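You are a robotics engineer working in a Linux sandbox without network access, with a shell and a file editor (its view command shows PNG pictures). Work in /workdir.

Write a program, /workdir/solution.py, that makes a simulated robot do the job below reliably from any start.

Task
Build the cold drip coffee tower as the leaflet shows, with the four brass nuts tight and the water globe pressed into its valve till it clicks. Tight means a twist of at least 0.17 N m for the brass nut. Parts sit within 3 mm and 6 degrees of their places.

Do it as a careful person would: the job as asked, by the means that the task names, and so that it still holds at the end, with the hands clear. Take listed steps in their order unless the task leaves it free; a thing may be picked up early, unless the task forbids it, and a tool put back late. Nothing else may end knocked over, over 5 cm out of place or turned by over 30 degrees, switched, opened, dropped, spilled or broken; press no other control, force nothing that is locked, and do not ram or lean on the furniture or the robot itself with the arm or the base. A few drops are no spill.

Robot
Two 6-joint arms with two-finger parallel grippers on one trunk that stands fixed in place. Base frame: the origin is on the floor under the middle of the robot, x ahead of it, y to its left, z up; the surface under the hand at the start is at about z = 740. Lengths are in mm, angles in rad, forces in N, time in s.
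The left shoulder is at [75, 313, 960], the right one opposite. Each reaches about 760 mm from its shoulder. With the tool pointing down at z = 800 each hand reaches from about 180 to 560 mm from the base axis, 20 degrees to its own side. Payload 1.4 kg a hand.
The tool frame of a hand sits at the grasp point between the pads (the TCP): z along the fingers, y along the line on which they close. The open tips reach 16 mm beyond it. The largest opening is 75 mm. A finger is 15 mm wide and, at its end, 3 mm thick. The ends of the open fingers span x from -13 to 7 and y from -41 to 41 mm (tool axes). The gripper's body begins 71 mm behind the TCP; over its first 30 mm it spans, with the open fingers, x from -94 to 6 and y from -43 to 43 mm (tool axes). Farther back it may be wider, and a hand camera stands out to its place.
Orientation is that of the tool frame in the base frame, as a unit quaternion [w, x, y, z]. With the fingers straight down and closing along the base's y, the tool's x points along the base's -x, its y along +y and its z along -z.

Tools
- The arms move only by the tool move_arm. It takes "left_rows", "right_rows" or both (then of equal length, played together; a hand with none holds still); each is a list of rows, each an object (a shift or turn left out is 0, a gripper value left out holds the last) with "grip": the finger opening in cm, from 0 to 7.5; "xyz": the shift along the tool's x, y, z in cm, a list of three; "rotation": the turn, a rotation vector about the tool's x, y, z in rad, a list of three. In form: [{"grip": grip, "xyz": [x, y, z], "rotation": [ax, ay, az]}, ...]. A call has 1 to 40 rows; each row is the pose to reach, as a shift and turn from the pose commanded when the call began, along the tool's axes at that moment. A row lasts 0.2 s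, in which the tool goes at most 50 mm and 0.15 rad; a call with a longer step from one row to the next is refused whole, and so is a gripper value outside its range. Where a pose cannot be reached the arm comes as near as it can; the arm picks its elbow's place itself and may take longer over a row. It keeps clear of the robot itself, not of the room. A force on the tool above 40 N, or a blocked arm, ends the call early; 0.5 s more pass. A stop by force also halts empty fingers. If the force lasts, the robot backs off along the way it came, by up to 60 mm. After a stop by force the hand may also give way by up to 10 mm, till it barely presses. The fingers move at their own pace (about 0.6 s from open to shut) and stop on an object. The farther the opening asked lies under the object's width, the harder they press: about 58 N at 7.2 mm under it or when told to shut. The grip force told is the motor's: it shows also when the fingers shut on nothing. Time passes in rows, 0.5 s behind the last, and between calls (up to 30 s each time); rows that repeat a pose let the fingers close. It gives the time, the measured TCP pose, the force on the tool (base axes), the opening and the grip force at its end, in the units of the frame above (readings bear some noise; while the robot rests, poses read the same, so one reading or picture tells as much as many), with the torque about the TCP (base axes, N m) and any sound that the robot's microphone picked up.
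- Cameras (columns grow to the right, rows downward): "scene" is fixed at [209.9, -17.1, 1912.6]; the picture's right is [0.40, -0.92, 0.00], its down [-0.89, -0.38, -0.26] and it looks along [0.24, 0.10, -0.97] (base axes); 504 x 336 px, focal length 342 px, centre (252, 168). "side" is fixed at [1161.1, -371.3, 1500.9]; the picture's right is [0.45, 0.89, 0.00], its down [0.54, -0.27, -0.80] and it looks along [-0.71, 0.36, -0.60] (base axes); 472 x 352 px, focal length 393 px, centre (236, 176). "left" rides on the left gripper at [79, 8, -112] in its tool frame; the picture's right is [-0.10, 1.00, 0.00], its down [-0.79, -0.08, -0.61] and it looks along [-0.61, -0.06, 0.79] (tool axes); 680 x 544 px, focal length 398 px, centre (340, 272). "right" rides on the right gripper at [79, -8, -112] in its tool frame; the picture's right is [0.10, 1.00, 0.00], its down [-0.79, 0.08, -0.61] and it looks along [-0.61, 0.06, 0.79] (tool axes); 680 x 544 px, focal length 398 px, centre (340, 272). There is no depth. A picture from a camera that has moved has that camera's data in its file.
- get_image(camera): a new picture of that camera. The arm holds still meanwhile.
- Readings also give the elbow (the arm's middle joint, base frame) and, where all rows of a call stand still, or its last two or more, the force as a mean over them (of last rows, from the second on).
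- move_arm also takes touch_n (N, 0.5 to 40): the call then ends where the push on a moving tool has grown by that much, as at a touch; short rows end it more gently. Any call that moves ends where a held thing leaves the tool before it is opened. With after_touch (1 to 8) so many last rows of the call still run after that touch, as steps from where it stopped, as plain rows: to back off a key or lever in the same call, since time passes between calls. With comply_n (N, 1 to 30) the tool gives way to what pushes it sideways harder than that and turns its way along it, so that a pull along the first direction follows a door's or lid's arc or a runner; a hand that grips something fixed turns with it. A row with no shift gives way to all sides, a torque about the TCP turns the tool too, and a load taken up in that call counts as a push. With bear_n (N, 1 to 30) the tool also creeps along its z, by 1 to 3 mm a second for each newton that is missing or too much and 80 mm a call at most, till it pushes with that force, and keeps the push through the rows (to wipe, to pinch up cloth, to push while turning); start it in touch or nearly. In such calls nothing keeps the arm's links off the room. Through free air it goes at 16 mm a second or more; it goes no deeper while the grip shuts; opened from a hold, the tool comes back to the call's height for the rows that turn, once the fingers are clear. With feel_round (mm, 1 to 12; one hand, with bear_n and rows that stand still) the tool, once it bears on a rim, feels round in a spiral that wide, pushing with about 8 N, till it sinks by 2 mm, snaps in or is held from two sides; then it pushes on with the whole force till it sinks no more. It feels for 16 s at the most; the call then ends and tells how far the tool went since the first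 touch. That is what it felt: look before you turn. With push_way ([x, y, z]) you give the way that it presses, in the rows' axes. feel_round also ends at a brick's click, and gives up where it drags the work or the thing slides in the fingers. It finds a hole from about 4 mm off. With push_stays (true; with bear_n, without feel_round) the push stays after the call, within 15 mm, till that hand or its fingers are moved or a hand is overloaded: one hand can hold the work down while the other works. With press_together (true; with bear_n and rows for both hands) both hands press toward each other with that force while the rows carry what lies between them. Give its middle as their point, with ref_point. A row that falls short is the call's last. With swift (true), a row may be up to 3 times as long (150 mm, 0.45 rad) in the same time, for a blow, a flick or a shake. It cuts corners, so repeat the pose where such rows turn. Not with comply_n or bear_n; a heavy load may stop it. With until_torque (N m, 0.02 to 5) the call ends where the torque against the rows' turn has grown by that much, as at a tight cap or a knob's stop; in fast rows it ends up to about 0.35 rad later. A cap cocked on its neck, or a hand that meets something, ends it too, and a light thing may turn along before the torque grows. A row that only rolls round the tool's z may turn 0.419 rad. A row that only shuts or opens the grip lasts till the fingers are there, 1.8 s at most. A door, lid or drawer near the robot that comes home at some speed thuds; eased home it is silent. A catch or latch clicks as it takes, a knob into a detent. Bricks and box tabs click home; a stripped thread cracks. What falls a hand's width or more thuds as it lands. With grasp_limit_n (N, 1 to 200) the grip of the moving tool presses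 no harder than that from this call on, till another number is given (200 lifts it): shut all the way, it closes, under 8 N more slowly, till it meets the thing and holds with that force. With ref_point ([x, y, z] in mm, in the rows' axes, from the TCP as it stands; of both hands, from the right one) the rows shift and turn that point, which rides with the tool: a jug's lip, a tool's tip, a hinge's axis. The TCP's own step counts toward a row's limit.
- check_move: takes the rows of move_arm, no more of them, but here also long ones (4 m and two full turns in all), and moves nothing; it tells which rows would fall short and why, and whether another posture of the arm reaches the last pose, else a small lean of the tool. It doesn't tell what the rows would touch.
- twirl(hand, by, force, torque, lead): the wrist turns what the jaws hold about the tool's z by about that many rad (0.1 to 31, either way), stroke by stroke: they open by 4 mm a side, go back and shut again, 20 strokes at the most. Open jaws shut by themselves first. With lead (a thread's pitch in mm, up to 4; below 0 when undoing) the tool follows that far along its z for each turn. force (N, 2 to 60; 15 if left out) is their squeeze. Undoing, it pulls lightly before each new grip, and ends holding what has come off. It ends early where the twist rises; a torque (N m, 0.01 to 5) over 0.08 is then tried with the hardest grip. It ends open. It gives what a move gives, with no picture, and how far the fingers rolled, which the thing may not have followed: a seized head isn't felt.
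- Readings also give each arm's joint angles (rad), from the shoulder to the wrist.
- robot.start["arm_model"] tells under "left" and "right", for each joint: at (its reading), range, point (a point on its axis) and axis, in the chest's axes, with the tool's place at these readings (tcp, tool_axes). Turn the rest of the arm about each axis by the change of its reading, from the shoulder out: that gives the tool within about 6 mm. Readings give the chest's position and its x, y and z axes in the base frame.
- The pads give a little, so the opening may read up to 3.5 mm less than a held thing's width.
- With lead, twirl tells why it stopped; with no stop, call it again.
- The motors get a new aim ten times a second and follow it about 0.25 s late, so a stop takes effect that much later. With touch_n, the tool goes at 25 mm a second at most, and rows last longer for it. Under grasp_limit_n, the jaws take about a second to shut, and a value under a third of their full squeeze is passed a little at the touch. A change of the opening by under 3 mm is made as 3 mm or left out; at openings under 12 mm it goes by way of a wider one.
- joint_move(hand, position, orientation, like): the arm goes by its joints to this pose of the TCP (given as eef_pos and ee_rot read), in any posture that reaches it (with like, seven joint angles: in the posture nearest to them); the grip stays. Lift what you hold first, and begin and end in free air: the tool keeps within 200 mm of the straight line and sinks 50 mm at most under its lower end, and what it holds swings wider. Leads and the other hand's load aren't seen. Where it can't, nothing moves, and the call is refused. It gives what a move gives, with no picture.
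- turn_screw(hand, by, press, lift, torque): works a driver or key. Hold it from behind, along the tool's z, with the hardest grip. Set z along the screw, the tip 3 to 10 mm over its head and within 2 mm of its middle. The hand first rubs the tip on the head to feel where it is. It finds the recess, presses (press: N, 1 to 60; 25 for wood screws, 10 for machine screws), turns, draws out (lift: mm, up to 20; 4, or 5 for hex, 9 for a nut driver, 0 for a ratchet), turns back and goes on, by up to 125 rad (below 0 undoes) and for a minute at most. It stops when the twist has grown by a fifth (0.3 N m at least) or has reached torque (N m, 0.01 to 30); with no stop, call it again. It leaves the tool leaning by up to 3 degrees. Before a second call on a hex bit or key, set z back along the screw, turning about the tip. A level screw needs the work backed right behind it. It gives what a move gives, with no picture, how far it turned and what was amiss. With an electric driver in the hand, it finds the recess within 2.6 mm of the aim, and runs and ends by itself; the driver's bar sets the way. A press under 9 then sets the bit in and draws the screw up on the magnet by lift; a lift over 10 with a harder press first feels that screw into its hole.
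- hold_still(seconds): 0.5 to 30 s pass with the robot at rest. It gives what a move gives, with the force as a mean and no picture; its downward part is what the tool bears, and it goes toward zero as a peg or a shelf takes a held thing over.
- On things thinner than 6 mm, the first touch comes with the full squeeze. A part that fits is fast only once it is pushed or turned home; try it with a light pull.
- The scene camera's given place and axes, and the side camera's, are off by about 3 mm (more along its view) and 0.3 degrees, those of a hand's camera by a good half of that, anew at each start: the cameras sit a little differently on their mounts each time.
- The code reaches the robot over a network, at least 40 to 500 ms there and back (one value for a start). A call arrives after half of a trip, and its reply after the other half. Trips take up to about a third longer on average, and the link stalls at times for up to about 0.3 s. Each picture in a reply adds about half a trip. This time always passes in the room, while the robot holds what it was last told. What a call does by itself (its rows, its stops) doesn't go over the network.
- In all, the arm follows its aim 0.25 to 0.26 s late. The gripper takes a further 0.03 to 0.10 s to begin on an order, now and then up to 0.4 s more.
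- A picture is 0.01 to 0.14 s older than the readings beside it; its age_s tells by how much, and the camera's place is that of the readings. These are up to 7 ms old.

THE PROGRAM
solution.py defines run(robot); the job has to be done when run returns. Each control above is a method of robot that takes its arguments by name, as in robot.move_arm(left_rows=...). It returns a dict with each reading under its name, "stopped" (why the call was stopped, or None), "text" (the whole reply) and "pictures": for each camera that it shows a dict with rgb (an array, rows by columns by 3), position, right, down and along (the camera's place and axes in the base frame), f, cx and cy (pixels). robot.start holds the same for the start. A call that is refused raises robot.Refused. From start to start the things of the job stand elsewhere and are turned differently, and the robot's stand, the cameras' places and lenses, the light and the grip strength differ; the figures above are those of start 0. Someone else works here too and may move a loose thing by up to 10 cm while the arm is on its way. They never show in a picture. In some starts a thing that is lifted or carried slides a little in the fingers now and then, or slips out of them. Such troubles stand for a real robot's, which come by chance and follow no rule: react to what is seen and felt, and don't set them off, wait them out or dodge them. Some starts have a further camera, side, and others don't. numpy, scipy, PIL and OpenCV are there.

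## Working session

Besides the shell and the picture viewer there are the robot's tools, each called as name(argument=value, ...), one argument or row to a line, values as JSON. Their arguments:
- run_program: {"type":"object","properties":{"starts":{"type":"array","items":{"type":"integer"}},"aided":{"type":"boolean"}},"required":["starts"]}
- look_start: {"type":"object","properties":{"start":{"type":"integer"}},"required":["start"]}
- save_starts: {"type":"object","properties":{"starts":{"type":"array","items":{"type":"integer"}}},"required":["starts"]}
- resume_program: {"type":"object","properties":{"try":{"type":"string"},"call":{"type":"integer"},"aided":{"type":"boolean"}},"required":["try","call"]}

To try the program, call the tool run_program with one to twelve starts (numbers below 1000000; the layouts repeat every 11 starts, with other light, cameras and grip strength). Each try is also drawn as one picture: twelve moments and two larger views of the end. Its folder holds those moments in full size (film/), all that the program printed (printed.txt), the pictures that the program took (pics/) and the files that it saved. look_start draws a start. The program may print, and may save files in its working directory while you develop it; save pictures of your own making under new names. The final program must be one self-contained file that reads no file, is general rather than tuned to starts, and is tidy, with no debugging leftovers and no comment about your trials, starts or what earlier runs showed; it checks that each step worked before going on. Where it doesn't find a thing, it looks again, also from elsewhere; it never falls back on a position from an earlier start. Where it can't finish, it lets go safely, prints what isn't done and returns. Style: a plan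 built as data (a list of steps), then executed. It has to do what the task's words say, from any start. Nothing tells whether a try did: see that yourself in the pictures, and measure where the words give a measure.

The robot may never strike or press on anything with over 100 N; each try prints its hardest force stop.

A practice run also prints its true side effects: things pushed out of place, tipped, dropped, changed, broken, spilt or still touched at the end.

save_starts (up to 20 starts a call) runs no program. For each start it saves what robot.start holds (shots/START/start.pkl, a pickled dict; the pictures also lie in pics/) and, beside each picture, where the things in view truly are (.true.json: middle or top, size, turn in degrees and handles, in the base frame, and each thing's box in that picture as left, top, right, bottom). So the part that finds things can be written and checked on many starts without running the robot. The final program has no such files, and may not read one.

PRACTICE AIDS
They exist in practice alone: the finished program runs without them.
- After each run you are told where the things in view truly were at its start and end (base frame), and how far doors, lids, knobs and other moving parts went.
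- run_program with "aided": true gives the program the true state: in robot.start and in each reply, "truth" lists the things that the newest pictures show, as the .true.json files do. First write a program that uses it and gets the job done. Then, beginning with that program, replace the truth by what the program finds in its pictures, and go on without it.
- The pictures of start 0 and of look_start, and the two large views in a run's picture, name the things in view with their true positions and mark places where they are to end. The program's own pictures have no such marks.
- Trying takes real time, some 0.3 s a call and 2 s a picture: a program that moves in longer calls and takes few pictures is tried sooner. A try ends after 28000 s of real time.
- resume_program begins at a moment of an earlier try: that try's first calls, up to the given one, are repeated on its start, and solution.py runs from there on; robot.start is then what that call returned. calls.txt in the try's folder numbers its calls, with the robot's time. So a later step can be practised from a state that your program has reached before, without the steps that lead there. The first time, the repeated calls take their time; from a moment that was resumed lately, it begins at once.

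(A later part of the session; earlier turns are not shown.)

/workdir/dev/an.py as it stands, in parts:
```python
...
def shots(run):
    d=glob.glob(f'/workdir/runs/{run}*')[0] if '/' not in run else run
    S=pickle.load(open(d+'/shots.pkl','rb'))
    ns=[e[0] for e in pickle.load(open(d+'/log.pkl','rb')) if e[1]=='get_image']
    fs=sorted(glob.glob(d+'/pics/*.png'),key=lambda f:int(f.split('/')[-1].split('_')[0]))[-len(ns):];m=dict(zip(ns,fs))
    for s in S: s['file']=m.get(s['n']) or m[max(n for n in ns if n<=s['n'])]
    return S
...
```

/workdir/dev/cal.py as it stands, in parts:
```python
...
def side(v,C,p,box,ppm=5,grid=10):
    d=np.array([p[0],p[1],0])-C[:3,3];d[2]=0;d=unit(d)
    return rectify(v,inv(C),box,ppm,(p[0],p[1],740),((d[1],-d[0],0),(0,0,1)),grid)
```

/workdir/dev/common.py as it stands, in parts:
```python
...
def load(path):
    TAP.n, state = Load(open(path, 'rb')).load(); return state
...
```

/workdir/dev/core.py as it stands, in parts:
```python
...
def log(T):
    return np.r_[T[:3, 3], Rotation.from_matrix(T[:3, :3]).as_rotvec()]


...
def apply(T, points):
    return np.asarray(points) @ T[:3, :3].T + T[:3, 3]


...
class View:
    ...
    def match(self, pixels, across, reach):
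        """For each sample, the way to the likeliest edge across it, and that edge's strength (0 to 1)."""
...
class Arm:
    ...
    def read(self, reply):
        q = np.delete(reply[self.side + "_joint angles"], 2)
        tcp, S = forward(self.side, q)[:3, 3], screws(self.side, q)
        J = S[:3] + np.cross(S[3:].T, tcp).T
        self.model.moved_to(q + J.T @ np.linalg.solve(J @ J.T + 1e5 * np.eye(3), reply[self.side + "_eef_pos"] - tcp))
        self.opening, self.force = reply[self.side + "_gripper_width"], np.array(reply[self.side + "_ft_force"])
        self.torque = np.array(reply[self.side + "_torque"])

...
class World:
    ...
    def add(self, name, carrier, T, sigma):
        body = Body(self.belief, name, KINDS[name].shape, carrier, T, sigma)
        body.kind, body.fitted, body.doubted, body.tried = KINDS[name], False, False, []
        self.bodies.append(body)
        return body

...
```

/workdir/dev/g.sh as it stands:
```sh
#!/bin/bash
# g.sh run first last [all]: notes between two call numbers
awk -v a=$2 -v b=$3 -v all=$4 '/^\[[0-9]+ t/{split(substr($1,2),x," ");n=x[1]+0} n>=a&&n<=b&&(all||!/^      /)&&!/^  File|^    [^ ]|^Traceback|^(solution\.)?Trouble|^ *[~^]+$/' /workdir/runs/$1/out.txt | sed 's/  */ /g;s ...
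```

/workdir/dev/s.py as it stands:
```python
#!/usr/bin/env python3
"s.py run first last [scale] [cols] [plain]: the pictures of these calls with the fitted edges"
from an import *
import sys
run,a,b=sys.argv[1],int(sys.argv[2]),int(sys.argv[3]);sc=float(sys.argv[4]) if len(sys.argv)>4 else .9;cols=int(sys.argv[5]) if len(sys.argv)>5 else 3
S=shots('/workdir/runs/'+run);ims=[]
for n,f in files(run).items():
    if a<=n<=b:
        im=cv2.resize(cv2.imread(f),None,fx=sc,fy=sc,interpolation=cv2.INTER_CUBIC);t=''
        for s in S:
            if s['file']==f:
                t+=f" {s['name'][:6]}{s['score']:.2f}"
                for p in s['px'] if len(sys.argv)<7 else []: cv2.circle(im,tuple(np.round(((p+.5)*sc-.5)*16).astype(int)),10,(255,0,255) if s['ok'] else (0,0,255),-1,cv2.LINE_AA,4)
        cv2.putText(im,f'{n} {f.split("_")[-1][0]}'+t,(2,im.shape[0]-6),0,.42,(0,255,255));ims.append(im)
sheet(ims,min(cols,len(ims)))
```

```bash
cd /workdir/dev && python3 s.py 023_start2 231 246 1.0 2; cat an.py; python3 - <<'E'
import pickle
L=pickle.load(open('/workdir/runs/023_start2/log.pkl','rb'))
for n,name,k,r in L[228:248]:
    print(n,name,k.get('camera'),[kk for kk in k],len(k.get('left_rows',k.get('right_rows',[]))),[ (t['name'],t['centre'],t.get('turn')) for t in r.get('truth',[]) if t['name'] in('dark pillar','stone tower base') and t['centre'][1]<150][:0])
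print(L[239][3].get('truth',[None])[0])
E
```

```text
from core import *
import pickle,json,glob,time
np.set_printoptions(precision=3,suppress=True,linewidth=170)
def cam_pose(p): return pose(Rotation.from_matrix(np.array([p['right'],p['down'],p['along']]).T).as_matrix(),p['position'])
def pic(f):
    p=json.load(open(f[:-3]+'json'));p['rgb']=np.ascontiguousarray(cv2.imread(f)[:,:,::-1]);return p
def truth(tr,name,j=0,z=740):
    t=[t for t in tr if t['name']==name][j];return at(*t['centre'][:2],z,np.radians(t['yaw']))
def start_truth(s):
    T={}
    for f in sorted(glob.glob(f'/workdir/shots/{s%11}/pics/*.true.json'))[::-1]:
        for t in json.load(open(f))['things']: T.setdefault((t['name'],tuple(t['centre'])),t)
    return list(T.values())
def draw(view,items,sc=2,im=None,screens=(),col=(255,0,255)):
    im=cv2.resize(view.rgb[:,:,::-1],None,fx=sc,fy=sc,interpolation=cv2.INTER_CUBIC) if im is None else im
    for sh,X in items:
        for u in view.trace(view.visible(sh,X,screens),X)[0]: cv2.circle(im,tuple(np.round(((u+.5)*sc-.5)*16).astype(int)),12,col,-1,cv2.LINE_AA,4)
    return im
def sheet(ims,cols,out='/workdir/v/a.png'):
    H=max(i.shape[0] for i in ims);W=max(i.shape[1] for i in ims)
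    ims=[cv2.copyMakeBorder(i,0,H-i.shape[0],0,W-i.shape[1],0) for i in ims]
    while len(ims)%cols: ims.append(ims[0]*0)
    cv2.imwrite(out,np.vstack([np.hstack(ims[i:i+cols]) for i in range(0,len(ims),cols)]))
def rectify(view,X,box,ppm=6,origin=(0,0,0),axes=((1,0,0),(0,1,0)),grid=0):
    xs=np.arange(box[0],box[1],1/ppm);ys=np.arange(box[3],box[2],-1/ppm);G=np.stack(np.meshgrid(xs,ys),-1).reshape(-1,2)
    M=view.project(apply(X,G@np.array(axes,float)+origin)).reshape(len(ys),len(xs),2).astype(np.float32)
    im=cv2.remap(np.ascontiguousarray(view.rgb[:,:,::-1]),M[...,0],M[...,1],cv2.INTER_CUBIC)
    if grid:
        for y in range(int(np.ceil(box[2]/grid))*grid,box[3],grid):
            r=int((box[3]-y)*ppm);im[r:r+1,::6]=(0,0,255);cv2.putText(im,str(y),(0,r),0,.4,(0,0,255))
        for x in range(int(np.ceil(box[0]/grid))*grid,box[1],grid): im[::6,int((x-box[0])*ppm)]=(0,0,255)
    return im
def edge_score(v,sh,X,screens=()):
    e=v.visible(sh,X,screens)
    if len(e)==0: return 0,0
    d,w=v.match(*v.trace(e,X),2);return np.sum(w*np.exp(-d*d/(2*.6**2))),len(e)
def tune(make,p,views,keys=None,steps=(1,.5,.25,.1),sig=(3,3,.3,.003,.003,.05)):
    "views: [view, X, screens]"
    exp0=[e[1].copy() for e in views]
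    def tot(p):
        sh=make(**p);a=np.sum([edge_score(v,sh,X,sc) for v,X,sc in views],0);return a[0]/a[1]
    for st in steps:
      for rep in range(2):
        sh=make(**p)
        if sig is not None:
          for e,X0 in zip(views,exp0):
            f=e[0].refine(sh,e[1],X0,np.diag(np.square(sig)),e[2],(4,3,2))
            if f: e[1]=f.X
        b=tot(p)
        for key in keys or p:
            for sg in(1,-1):
                while True:
                    q=dict(p);q[key]+=sg*st;c=tot(q)
                    if c<=b: break
                    p,b=q,c
    print(round(b,3),{k:round(v,2) for k,v in p.items()},flush=True)
    return p
def shots(run):
    d=glob.glob(f'/workdir/runs/{run}*')[0] if '/' not in run else run
    S=pickle.load(open(d+'/shots.pkl','rb'))
    ns=[e[0] for e in pickle.load(open(d+'/log.pkl','rb')) if e[1]=='get_image']
    fs=sorted(glob.glob(d+'/pics/*.png'),key=lambda f:int(f.split('/')[-1].split('_')[0]))[-len(ns):];m=dict(zip(ns,fs))
    for s in S: s['file']=m.get(s['n']) or m[max(n for n in ns if n<=s['n'])]
    return S
def shot_view(s): return View(pic(s['file']))
def shot_screens(s): return [(Solid(p.astype(float)),T) for p,T in s['screens']]
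def crop(s,size=300,over=True,shape=None,X=None,pad=1.25):
    v=shot_view(s);X=s['X'] if X is None else X;sh=shape or KINDS[s['name']].shape
    u=v.project(apply(X,sh.skin()));c=(u.min(0)+u.max(0))/2;h=max((u.max(0)-u.min(0)).max()/2*pad,15);k=size/2/h
    M=np.array([[k,0,size/2-k*c[0]],[0,k,size/2-k*c[1]]])
    im=cv2.warpAffine(np.ascontiguousarray(v.rgb[:,:,::-1]),M,(size,size),flags=cv2.INTER_CUBIC)
    if over:
        px=s['px'] if shape is None and X is s['X'] else v.trace(v.visible(sh,X,shot_screens(s)),X)[0]
        for p in px: cv2.circle(im,tuple(np.round(((p-c)*k+size/2)*16).astype(int)),14,(255,0,255) if s['ok'] else (0,0,255),-1,cv2.LINE_AA,4)
    cv2.putText(im,f"{s['n']} {s['cam'][0]} {s['score']:.2f}",(2,12),0,.4,(0,255,255))
    return im
def files(run):
    d='/workdir/runs/'+run;L=pickle.load(open(d+'/log.pkl','rb'));ns=[e[0] for e in L if e[1]=='get_image']
    return dict(zip(ns,sorted(glob.glob(d+'/pics/*.png'),key=lambda f:int(f.split('/')[-1].split('_')[0]))[-len(ns):]))
229 move_arm None ['left_rows'] 9 []
230 move_arm None ['right_rows'] 27 []
231 move_arm None ['left_rows'] 16 []
232 get_image left ['camera'] 0 []
233 move_arm None ['right_rows'] 25 []
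234 get_image right ['camera'] 0 []
235 move_arm None ['left_rows'] 5 []
236 move_arm None ['left_rows'] 10 []
237 move_arm None ['left_rows'] 10 []
238 move_arm None ['left_rows'] 10 []
239 get_image right ['camera'] 0 []
240 get_image left ['camera'] 0 []
241 move_arm None ['left_rows'] 9 []
242 move_arm None ['left_rows'] 10 []
243 move_arm None ['left_rows'] 10 []
244 move_arm None ['left_rows'] 2 []
245 get_image right ['camera'] 0 []
246 get_image left ['camera'] 0 []
247 move_arm None ['left_rows'] 7 []
248 get_image left ['camera'] 0 []
{'name': 'stone tower base', 'centre': [433.0, 10.0, 754.0], 'size': [174.0, 124.0, 29.0], 'yaw': -50.0, 'tilt': 0, 'foot_top_z': [740.0, 769.0]}
```

View /workdir/v/a.png

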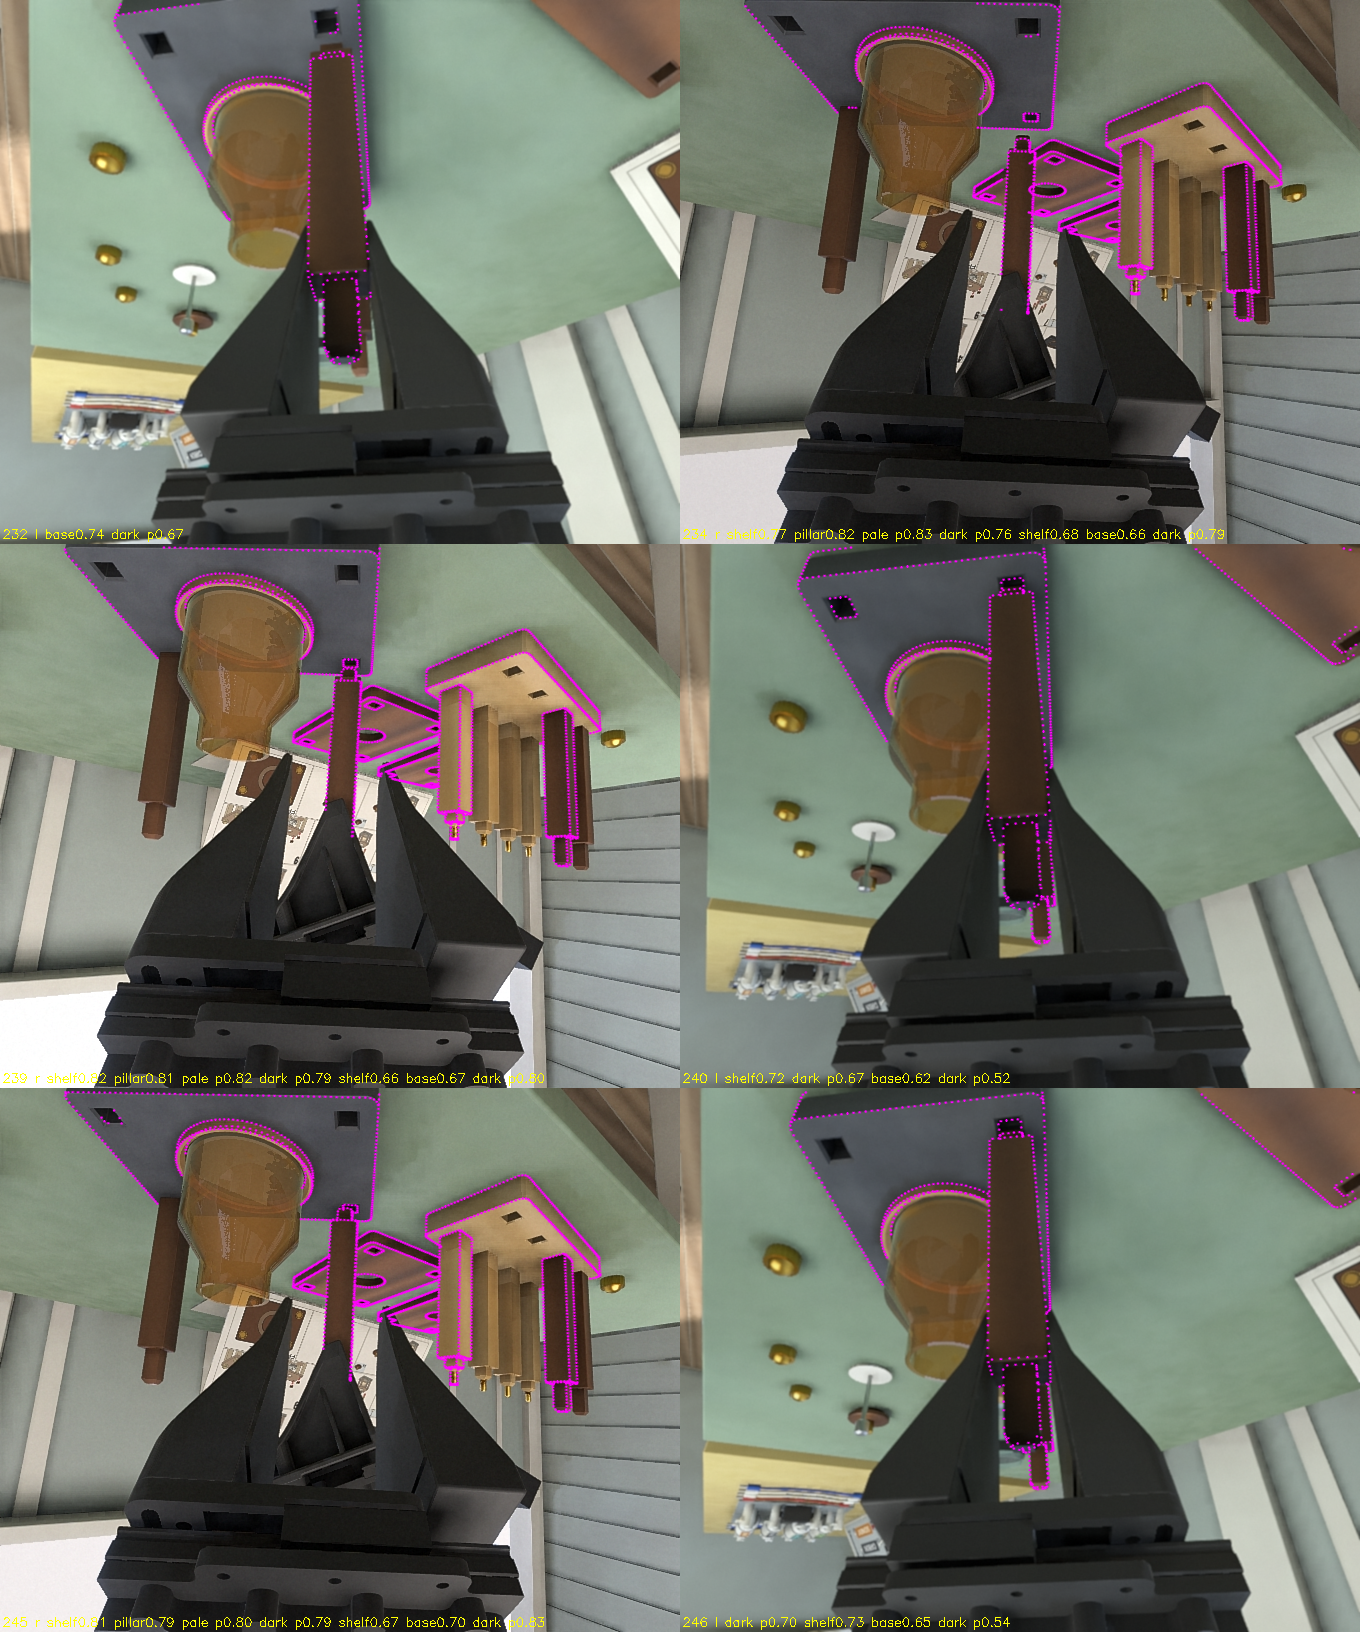

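```bash
cd /workdir/dev && cat > ins.py <<'E'
"table of insertions: offsets along the hand's heading (r) and across (t)"
import re,sys,pickle,glob,numpy as np
from scipy.spatial.transform import Rotation as Ro
rows=[]
def vec(s): return np.array(s.split(),float)
for d in sorted(glob.glob(f'/workdir/runs/{sys.argv[1]}_start*'),key=lambda d:int(d.split('start')[1])):
    L={e[0]:e for e in pickle.load(open(d+'/log.pkl','rb'))};yaw=None;name=None;cur=None
    for n in L:
        for t in L[n][3].get('truth',[]):
            if t['name']=='stone tower base': yaw=np.radians((t['yaw']+180)%180-180)
        L[n]=(*L[n],yaw)
    for l in open(d+'/out.txt'):
        m=re.match(r'\[(\d+) t\d+\] (\w+) (.*)',l)
        if not m: continue
        n,k,rest=int(m[1]),m[2],m[3]
        if k=='fit': name,side,tilt=re.match(r'(.*) (left|right) \S+ (\S+)',rest).groups()
        if k in('aligned','gap') and name and sys.argv[2] in name:
            v=[vec(x) for x in re.findall(r'\[([^\]]*)\]',rest)]
            z=Ro.from_quat(np.roll(L[n][3][side+'_ee_rot'],-1)).as_matrix()[:,2];a=L[n][4]-np.arctan2(z[1],z[0])
            p=np.array([[np.cos(a),-np.sin(a),0],[np.sin(a),np.cos(a),0],[0,0,1]])@v[0]
            if k=='aligned': cur=[d.split('start')[1],n,name[:4],side[0],tilt,p,[]];rows.append(cur)
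            elif cur: cur[-1].append(p)
        if k=='placed' or k=='MISHAP': cur=None
np.set_printoptions(precision=1,suppress=True)
for r in rows:
    if r[-1] and (len(sys.argv)>3 or r[-1][0][2]>3.5): print(*r[:5],'al',r[5],'first',r[-1][0],'last',r[-1][-1],len(r[-1]))
ok=[r for r in rows if r[-1] and r[-1][0][2]<=3.5];print(len(ok),'of',len(rows))
for i,nm in((lambda r:r[5],'aligned'),(lambda r:r[-1][0],'first'),(lambda r:r[-1][-1],'last')): print(nm,np.mean([i(r) for r in ok],0),np.std([i(r) for r in ok],0))
E
python3 ins.py 023 dark; python3 ins.py 023 pale;  for k in shelf cup filter nut carafe; do echo $k; python3 ins.py 023 $k; done
```

```text
shelf
cup
filter
nut
carafeTraceback (most recent call last):
  File "/workdir/dev/ins.py", line 19, in <module>
    z=Ro.from_quat(np.roll(L[n][3][side+'_ee_rot'],-1)).as_matrix()[:,2];a=L[n][4]-np.arctan2(z[1],z[0])
                           ~~~~~~~^^^^^^^^^^^^^^^^
KeyError: 'left_ee_rot'
Traceback (most recent call last):
  File "/workdir/dev/ins.py", line 19, in <module>
    z=Ro.from_quat(np.roll(L[n][3][side+'_ee_rot'],-1)).as_matrix()[:,2];a=L[n][4]-np.arctan2(z[1],z[0])
                           ~~~~~~~^^^^^^^^^^^^^^^^
KeyError: 'left_ee_rot'
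Traceback (most recent call last):
  File "/workdir/dev/ins.py", line 19, in <module>
    z=Ro.from_quat(np.roll(L[n][3][side+'_ee_rot'],-1)).as_matrix()[:,2];a=L[n][4]-np.arctan2(z[1],z[0])
                           ~~~~~~~^^^^^^^^^^^^^^^^
KeyError: 'left_ee_rot'
Traceback (most recent call last):
  File "/workdir/dev/ins.py", line 19, in <module>
    z=Ro.from_quat(np.roll(L[n][3][side+'_ee_rot'],-1)).as_matrix()[:,2];a=L[n][4]-np.arctan2(z[1],z[0])
                           ~~~~~~~^^^^^^^^^^^^^^^^
KeyError: 'right_ee_rot'
Traceback (most recent call last):
  File "/workdir/dev/ins.py", line 19, in <module>
    z=Ro.from_quat(np.roll(L[n][3][side+'_ee_rot'],-1)).as_matrix()[:,2];a=L[n][4]-np.arctan2(z[1],z[0])
                           ~~~~~~~^^^^^^^^^^^^^^^^
KeyError: 'right_ee_rot'
Traceback (most recent call last):
  File "/workdir/dev/ins.py", line 19, in <module>
    z=Ro.from_quat(np.roll(L[n][3][side+'_ee_rot'],-1)).as_matrix()[:,2];a=L[n][4]-np.arctan2(z[1],z[0])
                           ~~~~~~~^^^^^^^^^^^^^^^^
KeyError: 'right_ee_rot'
Traceback (most recent call last):
  File "/workdir/dev/ins.py", line 19, in <module>
    z=Ro.from_quat(np.roll(L[n][3][side+'_ee_rot'],-1)).as_matrix()[:,2];a=L[n][4]-np.arctan2(z[1],z[0])
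                           ~~~~~~~^^^^^^^^^^^^^^^^
KeyError: 'right_ee_rot'
```

```bash
cd /workdir/dev && sed -i "s/            z=Ro.from_quat/            n-=L[n][1]=='get_image';n-=L[n][1]=='get_image'\n            z=Ro.from_quat/" ins.py && python3 ins.py 023 dark; python3 ins.py 023 pale;  for k in shelf cup filter nut carafe; do echo $k; python3 ins.py 023 $k; done
```

```text
0 178 dark l 37.0 al [ 1.3  0.1 19.6] first [ 3.6  0.  12.9] last [1.2 1.2 0.2] 6
0 233 dark l 30.0 al [ 0.2  0.  17.1] first [ 3.5 -0.5 13.7] last [ 3.8 -0.1 14.8] 10
1 174 dark l 37.0 al [-0.3 -1.1 19.4] first [ 1.2 -0.4 10.6] last [ 1.  -0.6  0.5] 6
1 224 dark l 30.0 al [-2.  -1.3 15.2] first [ 0.7  0.8 10.3] last [ 0.4 -0.1  0.6] 6
1 251 dark l 23.0 al [ 3.3  2.8 26.8] first [43.8  2.5 20.2] last [39.   0.6 17.9] 7
2 238 dark l 23.0 al [ 0.  -0.3 18.8] first [ 2.5  0.5 14.6] last [ 3.1 -0.2 16. ] 7
3 192 dark l 37.0 al [-2.6 -0.2 18.1] first [ 6.2  1.8 12.9] last [ 5.7  0.8 13.9] 7
3 218 dark l 37.0 al [-0.7 -3.2 17.9] first [ 1.5 -0.5  5.1] last [ 1.6 -0.5  0.7] 4
3 268 dark l 37.0 al [ 1.2 -1.2 20.1] first [ 2.2  0.8 12. ] last [ 0.4 -0.8  0.7] 6
4 151 dark l 37.0 al [ 0.1 -1.3 19. ] first [ 0.9  1.3 10.4] last [0.7 0.7 0.9] 6
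5 225 dark l 37.0 al [ 0.6 -0.1 18.5] first [ 3.9  0.6 13.1] last [ 3.8  1.4 14.5] 10
6 151 dark l 30.0 al [-0.1 -1.6 16.7] first [0.7 0.9 3.8] last [1.1 0.8 1.4] 4
7 276 dark r 51.0 al [-2.5 -0.3 16.9] first [1.4 1.  9.6] last [ 1.2 -0.6  0.6] 6
7 335 dark l 37.0 al [-0.2 -1.4 17.4] first [ 2.1  0.6 13.5] last [ 3.2  1.7 14.3] 7
7 364 dark l 37.0 al [ 1.8 -1.5 18.4] first [ 1.   0.9 13. ] last [-0.7  1.8  0.5] 6
8 228 dark l 51.0 al [ 0.4 -2.1 17.4] first [2.7 0.6 4.1] last [3.3 0.4 1.5] 4
8 280 dark l 37.0 al [ 2.  -0.6 19.3] first [ 4.4  1.8 13.5] last [ 3.7  3.7 14.4] 10
8 310 dark l 37.0 al [ 0.5 -1.3 19.1] first [ 1.7 -0.2 10.5] last [ 1.  -0.9  0.9] 6
8 337 dark l 23.0 al [-1.2  0.5 19.4] first [ 1.3 -3.6 13.2] last [ 2.  -2.8 14.3] 10
9 225 dark l 44.0 al [ 1.1 -1.6 18. ] first [ 1.2  1.5 12.8] last [ 0.  -0.   0.8] 6
9 277 dark l 37.0 al [-0.7 -1.1 16.6] first [ 0.8  0.5 10.3] last [ 0.7 -0.1  0.3] 6
10 347 dark l 23.0 al [ 0.2 -0.2 18.8] first [ 2.5  0.7 13.8] last [ 2.7  1.8 14.8] 7
10 370 dark l 23.0 al [-0.9 -0.6 18.3] first [0.2 0.1 4.8] last [0.3 0.8 5.1] 7
11 130 dark l 37.0 al [-0.7 -2.2 18.3] first [ 1.2  0.3 12.4] last [-0.9  1.1  0.4] 6
33 of 57
aligned [-0.1 -1.  18.5] [1.7 1.  1.7]
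first [0.  0.2 1.6] [0.6 0.7 0.9]
last [-0.1  0.3  0.4] [1.5 0.8 1.4]
0 436 pale l 44.0 al [-0.  -0.7 18.5] first [0.3 0.2 4.9] last [-0.  -0.3  0.3] 4
0 458 pale l 30.0 al [-0.3 -0.1 18.8] first [ 1.  -0.3  9. ] last [ 0.2 -0.2  8.9] 7
0 483 pale l 30.0 al [-0.8 -1.2 17.8] first [-0.2  0.3  5.8] last [-0.2  0.3  5.5] 7
3 397 pale l 51.0 al [ 0.7 -1.2 18.9] first [ 0.5 -0.5  4.2] last [ 0.9 -0.9  3.1] 10
4 371 pale l 30.0 al [-1.3 -0.6 18.8] first [ 7.  -0.3 18.4] last [ 5.1 -0.3 18.7] 7
4 399 pale l 30.0 al [10.8  1.1 29.9] first [27.3  3.6 26.9] last [18.7  2.6 27.1] 10
7 502 pale l 58.0 al [-0.4 -1.6 17.9] first [ 5.4  1.8 10.6] last [-3.3  0.2  0.2] 4
10 482 pale l 51.0 al [-1.4 -0.6 17.4] first [-0.4  0.2  4.4] last [-0.   0.5 -0.2] 4
37 of 45
aligned [-0.5 -0.9 18.2] [3.5 1.3 2.5]
first [-0.4 -0.1  1.3] [2.6 1.1 0.8]
last [-0.6  0.  -0. ] [2.9 1.1 1. ]
shelf
2 524 shel l 37.0 al [-6.7 -0.2 24.9] first [ 5.1 -0.4 10.6] last [ -9.2   1.  -12.4] 6
9 529 shel l 37.0 al [ 0.6 -0.9 31.4] first [-0.5  0.2  8.1] last [-0.4  0.9  2.2] 12
17 of 19
aligned [-0.2 -0.2 30.2] [0.8 0.7 1.1]
first [0.6 0.2 1.8] [0.8 0.7 0.6]
last [0.  0.4 0.9] [0.8 0.8 0.5]
cup
8 424 cup r 72.0 al [ 0.5  1.  33.8] first [ 4.5 -1.8  9.2] last [-1.9 -0.7  1.2] 4
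10 of 11
aligned [-0.4  0.8 34.7] [0.4 0.6 0.7]
first [0.5 0.1 1.3] [0.5 0.6 0.8]
last [0.5 0.5 0.3] [0.4 0.7 0.5]
filter
7 470 filt r 44.0 al [-1.1  3.3 63. ] first [30.   1.2 31.9] last [-0.8  0.5  0.2] 15
10 of 11
aligned [-0.7  1.  62.7] [0.9 0.9 0.8]
first [0.9 0.4 1.3] [0.9 1.1 0.8]
last [0.4 0.1 0.1] [0.8 0.7 0.6]
nut
9 559 nut r 44.0 al [1.1 0.6 9.4] first [1.7 0.1 3.6] last [1.2 0.5 0.4] 4
15 of 16
aligned [0.4 0.1 7.8] [3.5 1.2 2.1]
first [ 0.2 -0.3  0.8] [0.8 0.8 0.8]
last [-0.2  0.4 -1.3] [1.3 1.4 2.8]
carafe
1 146 cara r 23.0 al [ 0.2  0.8 11.5] first [ 1.9 -0.2  3.8] last [0.9 0.7 0.7] 6
8 198 cara r 37.0 al [1.2 0.9 9.8] first [ 2.1 -1.   4.5] last [-0.5 -1.4  0.8] 6
11 102 cara r 23.0 al [-2.3 -1.8 10.1] first [ 3.5 -0.8  4.6] last [ 0.1 -1.2  1.4] 4
9 of 12
aligned [-0.3  1.  10.4] [0.4 0.4 0.5]
first [1.2 0.1 2.4] [0.9 0.7 0.7]
last [0.5 0.4 0.7] [0.6 1.2 0.2]
```

```bash
cd /workdir && dev/g.sh 023_start1 233 275 1 | head -70; cd dev; python3 s.py 023_start1 243 260 0.7 3
```

```text
[233 t556] gap [0.36 -0.08 0.61] [-0.24 -0.11 0.13] [0.5 -0.6 -0.9]
 left glass rack ok 0.73 s2 n240 d[1. 0.8 1.]
 left dark pillar ok 0.62 s4 n133 d[0.7 0.8 -0.2]
 left dark pillar ok 0.89 s1 n123 d[0.3 -1. -0.4]
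 right base ok 0.71 s5 n434 d[0.6 0.1 -0.4]
 right pillar rack ok 0.84 s3 n211 d[0.5 -0.1 0.]
 right glass rack ok 0.84 s1 n192 d[-0. -0.1 -0.2]
 right dark pillar ok 0.76 s1 n167 d[0.2 -0. -0.]
 right dark pillar ok 0.77 s2 n156 d[0.1 -0.1 -0.1]
 right dark pillar ok 0.86 s3 n201 d[0.2 0.7 0.3]
[237 t560] placed dark pillar [0.41 -0.18 0.55] [-0.09 0.01 0.18]
[237 t560] fit dark pillar left 0.34 23.0
 left shelf ok 0.78 s2 n230 d[-0.3 2.3 -0.3]
 left shelf ok 0.79 s1 n222 d[0.1 0.1 -0.3]
 left pale pillar ok 0.80 s1 n209 d[-0.3 0.1 0.3]
 left pale pillar ok 0.81 s1 n206 d[-0.5 0.1 0.3]
 left dark pillar ok 0.81 s1 n205 d[0.3 -0.2 -0.1]
 left dark pillar ok 0.81 s1 n139 d[0.5 -0.1 -0.2]
 left pale pillar ok 0.79 s1 n206 d[-0.7 -0.2 -0.1]
 left dark pillar ok 0.80 s1 n200 d[0.5 -0.2 0.1]
 left shelf ok 0.79 s0 n188 d[-0. -0.1 -0.1]
 left base ok 0.73 s1 n176 d[0.2 0.2 -0.1]
 left glass rack ok 0.77 s0 n140 d[0.1 0. 0.1]
 left dark pillar ok 0.84 s0 n159 d[0.3 -0.1 -0.1]
[242 t573] pick miss [-0.31 -0.27 0.27] [0.03 -0.27 0.03]
[243 t574] closed 19.1 [-0.24 -0.71 0.19] [0.05 -0.28 0.12]
[244 t577] lifted 19.1 [-0.6 -0.5 -3.2]
 left dark pillar ok 0.56 s6 n184 d[-0.2 -2. -1.]
 left dark pillar ok 0.72 s1 n138 d[-0.4 -0.4 -0.2]
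 left glass rack ok 0.74 s1 n129 d[0.2 0.4 0.]
 left base ok 0.76 s2 n207 d[0.1 0.3 0.]
 left dark pillar ok 0.64 s1 n154 d[0.8 -0.9 -0.3]
 right dark pillar ok 0.87 s1 n201 d[0.5 0.2 0.]
 right glass rack ok 0.82 s1 n190 d[0.2 -0. 0.2]
 right pillar rack ok 0.85 s2 n191 d[0.4 0.1 0.2]
 right dark pillar ok 0.84 s1 n167 d[0.2 -0.1 -0.]
 right dark pillar ok 0.77 s1 n159 d[0.1 -0.1 -0.1]
 right base ok 0.68 s2 n435 d[0.3 0.2 -0.2]
 right dark pillar ok 0.47 s1 n66 d[-0.5 0.7 -0.]
 right dark pillar ok 0.87 s3 n201 d[0.2 0.2 -0.5]
 right pillar rack ok 0.83 s1 n193 d[-0.1 -0.1 -0.2]
 right glass rack ok 0.82 s4 n191 d[-0.2 -0.2 -0.5]
 right dark pillar ok 0.86 s1 n167 d[0.2 -0. -0.1]
 right dark pillar ok 0.76 s1 n159 d[0.1 -0.1 -0.1]
 right base ok 0.68 s2 n430 d[0.2 0.1 -0.3]
 right dark pillar ok 0.53 s1 n68 d[-0.5 0.4 -0.4]
 left dark pillar ok 0.60 s10 n183 d[0.1 -0.2 -1.2]
 left dark pillar ok 0.68 s2 n145 d[-0.3 -0.4 -0.1]
 left glass rack ok 0.69 s12 n139 d[-0.8 0.3 -1.4]
 left base ok 0.72 s5 n194 d[-0.5 0.4 -0.]
 left dark pillar ok 0.62 s0 n154 d[0. -0.2 -0.]
[253 t595] aligned [3.22 2.93 26.84] [0.61 -0.66 0.06]
[257 t609] gap [43.73 3.81 20.23] [0.92 -7.81 -0.51] [0.2 -0.5 15.4]
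[258 t612] gap [33.26 1.11 17.59] [0.22 -5.17 -0.74] [-0.5 -0.8 6.]
[259 t615] gap [32.51 1.85 17.33] [0.2 -5.26 -0.61] [2.2 -2.4 9.]
[260 t616] gap [38.96 0.68 17.85] [0.14 -6.39 -0.84] [-0.7 1. 8.8]
 right dark pillar ok 0.88 s4 n201 d[0.4 -0. -0.3]
 right pillar rack ok 0.77 s1 n199 d[0.2 -0. -0.]
 right glass rack ok 0.82 s4 n189 d[-0.1 -0.3 -0.4]
 right dark pillar ok 0.71 s4 n159 d[0.2 -0.2 -0.1]
 right dark pillar ok 0.74 s0 n88 d[0.1 -0. -0.]
 right base ok 0.65 s1 n402 d[0.2 0.1 -0.2]
 right dark pillar NO 0.39 s2 n124 d[-1.1 2.3 1.2]
 right dark pillar NO 0.43 s3 n134 d[-2.2 3.2 3.4]
[261 t616] SLID? right dark pillar False
 left glass rack ok 0.78 s2 n225 d[-0.9 1.7 -2.4]
 left dark pillar ok 0.73 s1 n160 d[0. -0.4 -0.2]
 left dark pillar ok 0.49 s3 n93 d[0.4 0.5 0.1]
 left base ok 0.68 s0 n153 d[0.1 -0.1 -0.]
 left dark pillar NO 0.43 s5 n168 d[-1.2 2.2 -3.1]
```

View /workdir/v/a.png

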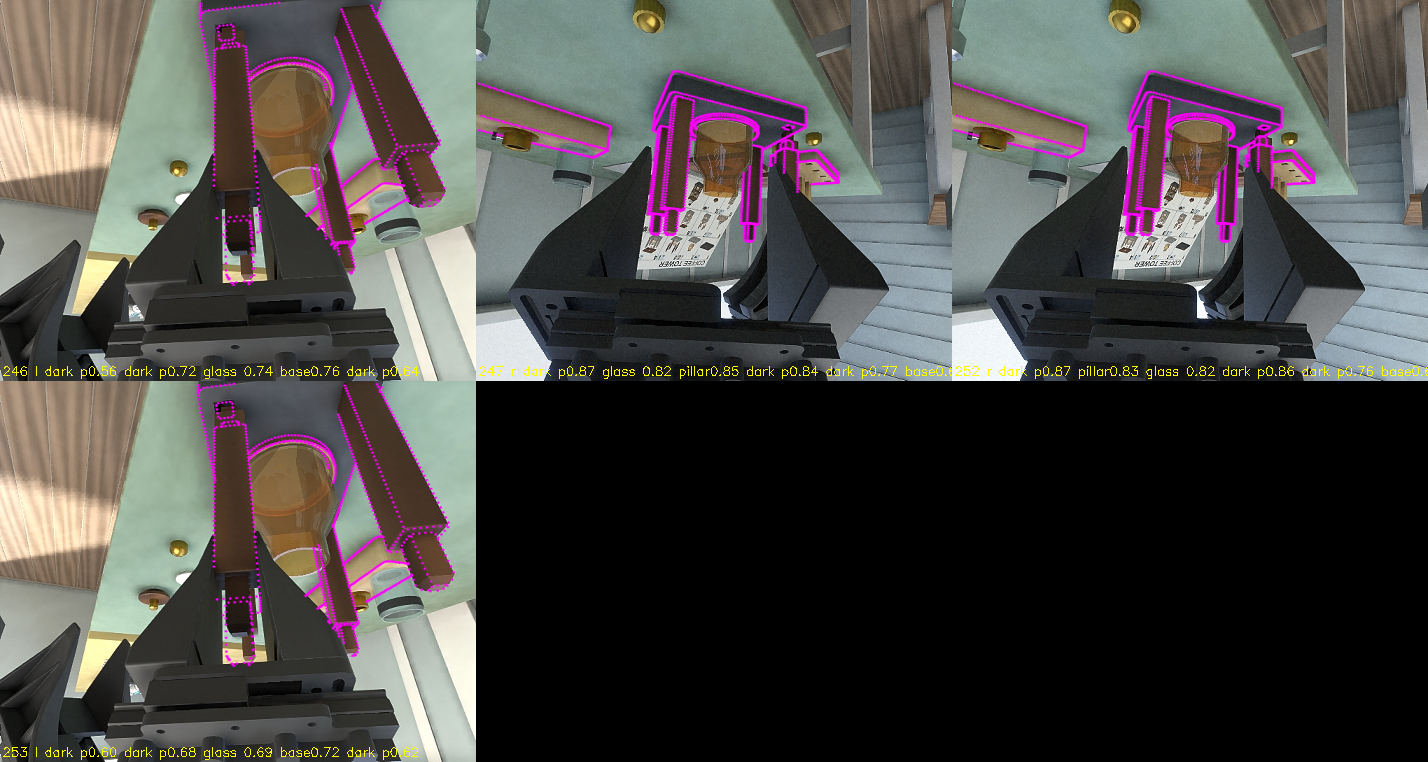

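```bash
cd /workdir/dev && cat > slid.py <<'E'
"held parts: truth against the belief, at every look"
import re,sys
from an import *
np.set_printoptions(precision=1,suppress=True)
TN={'dark pillar':('dark pillar',66),'pale pillar':('pale pillar',66),'shelf':('tower shelf',6),'cup':('glass grounds cup',16),'filter':('white filter disc',38),'nut':('brass nut',7.7),'valve':('brass drip valve',-3),'globe':('glass water globe',33),'lid':('globe lid',16),'carafe':('amber carafe',45),'base':('stone tower base',14)}
def held_shots(d):
    S=shots(d);L={e[0]:e for e in pickle.load(open(d+'/log.pkl','rb'))};spans=[];name=None
    for l in open(d+'/out.txt'):
        m=re.match(r'\[(\d+) t\d+\] (\w+) (.*)',l)
        if not m: continue
        n,k,rest=int(m[1]),m[2],m[3]
        if k=='fit': name,side,tilt=re.match(r'(.*) (left|right) \S+ (\S+)',rest).groups()
        if k=='aside': name,side,tilt='nut',rest.split()[0],rest.split()[-1]
        if k=='lifted': spans.append([n,1e9,name,side,tilt])
        if k in('gap','MISHAP') and spans: spans[-1][1]=min(spans[-1][1],n)
    for a,b,name,side,tilt in spans:
        ss={}
        for s in S:
            if a<s['n']<=b and s['name']==name and s is [u for u in S if u['n']==s['n']][-1]: ss[s['n']]=s
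        out=[]
        for n,s in ss.items():
            first=[u for u in S if u['n']==n and u['name']==name and np.linalg.norm(u['exp'][:3,3]-s['exp'][:3,3])<1][0]
            tr=L[n][3].get('truth',[]);W=s['C']@s['X'];c=apply(W,(0,0,TN[name][1]))
            ts=[t for t in tr if t['name']==TN[name][0]]
            t=min(ts,key=lambda t:np.linalg.norm(t['centre']-c),default=None)
            if t is not None and np.linalg.norm(t['centre']-c)<60: out.append((s,t,t['centre']-c,t['centre']-apply(s['C']@first['exp'],(0,0,TN[name][1]))))
        yield a,name,side,tilt,out
if __name__=='__main__':
  for d in sorted(glob.glob(f'/workdir/runs/{sys.argv[1]}_start*'),key=lambda d:int(d.split('start')[1])):
    H=list(held_shots(d));off=np.median([o[2] for h in H for o in h[4]],0);print(d.split('/')[-1],len(H),'offset',off)
    for a,name,side,tilt,out in H:
        if any(np.linalg.norm(o[3]-off)>4.5 or o[1]['tilt']>3 for o in out): print('  ',a,name,side[0],tilt,'prior err',out[0][3]-off,'|',*[f"{o[0]['cam'][0]}{o[0]['n']} {o[0]['score']:.2f} {o[2]-off} t{o[1]['tilt']}" for o in out[:1]+out[-1:]])
E
python3 slid.py 023 | sed 's/  */ /g;s/\[ /[/g'
```

```text
023_start0 23 offset [4.8 7.7 -0.9]
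 452 pale pillar l 30.0 prior err [-0.5 -0.1 -9.9] | l454 0.53 [-0.1 -0.7 -8.9] t0 l460 0.53 [-0.4 -0.3 -8.9] t0
 506 shelf l 37.0 prior err [-1. 0.8 0.4] | l508 0.74 [-0.5 1.2 0.1] t0 l544 0.79 [0.1 -0.5 -0.7] t0
 694 nut l 37.0 prior err [-1.5 0.9 0.4] | r699 0.65 [-0.4 0.1 0.5] t2 l705 0.58 [-0.8 0.5 0.7] t4
023_start1 8 offset [5. 1.6 -1.2]
 244 dark pillar l 23.0 prior err [0.2 0.6 -13.6] | l246 0.64 [0. 0.9 -13.3] t0 l253 0.62 [-0. 0.5 -12.3] t1
023_start2 18 offset [-5.8 1.7 -1.2]
 503 shelf l 37.0 prior err [-1.2 0.7 -4.1] | l505 0.69 [-0.5 -0.2 0.6] t3 l526 0.18 [-0.9 -1.2 13.9] t8
023_start3 17 offset [1. 1.3 -1.2]
 502 shelf l 37.0 prior err [0.8 -0.9 0.2] | l504 0.79 [-0.1 1. 0.3] t4 l504 0.79 [-0.1 1. 0.3] t4
023_start4 13 offset [1.1 -1.9 -1. ]
 363 pale pillar l 30.0 prior err [0.5 -0.5 -18. ] | l365 0.56 [1.5 -1.4 -19.1] t0 l373 0.47 [0.8 -0.4 -18.7] t1
023_start5 17 offset [-2.8 5.9 -1.1]
023_start6 19 offset [-3.3 0.1 -1.3]
023_start7 17 offset [7. -0.6 -0.8]
 268 dark pillar r 51.0 prior err [-2.7 -0.1 -9.6] | r270 0.65 [-2.7 -0.3 -8.4] t3 r278 0.70 [-0.6 0.7 0.4] t0
 597 shelf l 37.0 prior err [0.8 -0.1 -8. ] | l599 0.44 [1.6 0.7 -0.9] t7 r773 0.65 [0.2 0. -0.1] t0
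023_start8 20 offset [9.9 2.1 -1.1]
 597 shelf l 37.0 prior err [-1.4 -2.1 1.1] | l609 0.72 [-0.2 1.4 1.5] t0 r648 0.00 [0.3 -0.5 0.5] t0
 619 shelf l 44.0 prior err [0.6 -0.8 -5.7] | l621 0.43 [1.7 3.5 1.1] t7 l641 0.69 [-0.8 0. -0.6] t1
023_start9 18 offset [8.4 -4.4 -1. ]
023_start10 24 offset [4.9 -0.5 -0.9]
 227 dark pillar r 58.0 prior err [-1.5 1.2 5.2] | r229 0.73 [-1.4 0.9 5.1] t1 r237 0.71 [-0.3 1.7 3.9] t0
 301 dark pillar l 30.0 prior err [0.3 3.3 7. ] | l304 0.68 [0.7 2.4 6.2] t1 l312 0.63 [0.7 1.1 4.6] t1
023_start11 17 offset [8.6 2.2 -1.3]
```

```bash
cd /workdir/dev && cat > drops.py <<'E'
import re,sys
from an import *
np.set_printoptions(precision=0,suppress=True)
for d in sorted(glob.glob(f'/workdir/runs/{sys.argv[1]}_start*'),key=lambda d:int(d.split('start')[1])):
    L=pickle.load(open(d+'/log.pkl','rb'));txt=open(d+'/out.txt').read()
    for i,(n,name,k,r) in enumerate(L):
        if 'left the tool' in (r.get('stopped') or '') and not k.get('swift'):
            side='left' if 'left_rows' in k else 'right'
            lf=[int(x) for x in re.findall(r'\[(\d+) t\d+\] lifted',txt) if int(x)<=n][-1]
            what=[m for m in re.findall(r'\[(\d+) t\d+\] (fit \S+|aside)',txt) if int(m[0])<=n][-1][1]
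            print(d.split('/')[-1],n,what,side,r['stopped'][:18],'of',len(k[side+'_rows']),'lifted at',lf,'dt',round(r['clock']-L[lf-1][3]['clock'],1),'from',np.array(L[lf-2][3].get(side+'_eef_pos',[0])),'at',np.array(r[side+'_eef_pos']),r.get('heard'))
            seen=set()
            for e in L[i+1:i+6]:
                for t in e[3].get('truth',[]):
                    if t['name'].split()[-1]==what.split()[-1].replace('aside','nut') and tuple(t['centre']) not in seen: seen.add(tuple(t['centre']));print('      ',t['centre'],t['tilt'])
E
python3 drops.py 023; for s in 2 8 9 ; do echo == $s; grep -E "STOP|^[a-z][a-z 0-9]*: |SLID.*True|Not done|tower is" ../runs/023_start$s/out.txt | sed 's/  */ /g;s/\[ /[/g' | cut -c1-120 | uniq -c | tail -n +15; done
```

```text
023_start2 538 fit nut left stopped in row 21  of 22 lifted at 503 dt 87.7 from [545. 171. 772.] at [ 325. -105.  796.] thud, thud, thud, thud
       [363.0, 434.0, 748.0] 0
       [360.0, -238.0, 748.0] 0
023_start5 62 aside right stopped in row 17  of 17 lifted at 61 dt 3.9 from [401. -59. 758.] at [ 439. -331.  776.] None
023_start7 53 aside right stopped in row 14  of 25 lifted at 52 dt 3.8 from [344.  12. 766.] at [ 367. -124.  821.] None
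023_start7 613 fit shelf left stopped in row 13  of 31 lifted at 597 dt 42.8 from [567. 184. 752.] at [ 409.  378. 1096.] thud
       [385.0, 480.0, 756.0] 10
       [437.0, 4.0, 889.0] 0
023_start8 599 fit shelf left stopped in row 4 ( of 28 lifted at 597 dt 12.0 from [632. 182. 762.] at [622. 180. 893.] None
       [631.0, 225.0, 746.0] 0
       [467.0, 16.0, 889.0] 0
023_start10 579 fit shelf left stopped in row 9 ( of 26 lifted at 577 dt 10.3 from [587. 351. 757.] at [570. 197. 967.] None
       [425.0, 8.0, 889.0] 0
       [601.0, 252.0, 746.0] 0
== 2
      1 [525 t1135] SLID? right shelf True
      1 [538 t1169] STOP left stopped in row 21 (left hand): the held thing left the tool; the commanded pose is now the measure
      1 nut 1: the left arm was stopped on its way
      2 nut 1: the nut is not where it should be
      1 nut 1: the pale pillar is not where it should be
      2 nut 1: the pale pillar is nowhere to be seen
      1 Not done: nut 1, nut 2, nut 3, nut 4, valve, globe, lid, hands clear
== 8
      1 upper shelf: the shelf slipped from the fingers
      1 [623 t1450] SLID? right shelf True
      1 upper shelf: the base is not where it should be
      1 [636 t1484] SLID? left shelf True
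      1 [663 t1546] SLID? left nut True
      1 [721 t1740] SLID? left nut True
      1 [726 t1751] SLID? left nut True
      1 [727 t1751] SLID? right nut True
      1 nut 2: the nut sits askew
      1 nut 2: the nut is not where it should be
      4 nut 2: no grip takes the nut to its place
      1 Not done: nut 2, nut 3, nut 4, valve, globe, lid, hands clear
== 9
      1 nut 1: the hand was stopped at a nut
      1 [657 t1710] STOP right stopped in row 16 (right hand): the held thing left the tool; the commanded pose is now the measu
      1 nut 1: the hand was stopped at a nut
      1 [669 t1741] STOP right stopped in row 33 (right hand): the held thing left the tool; the commanded pose is now the measu
      1 nut 1: the hand was stopped at a nut
      1 Not done: nut 1, nut 2, nut 3, nut 4, valve, globe, lid, hands clear
```

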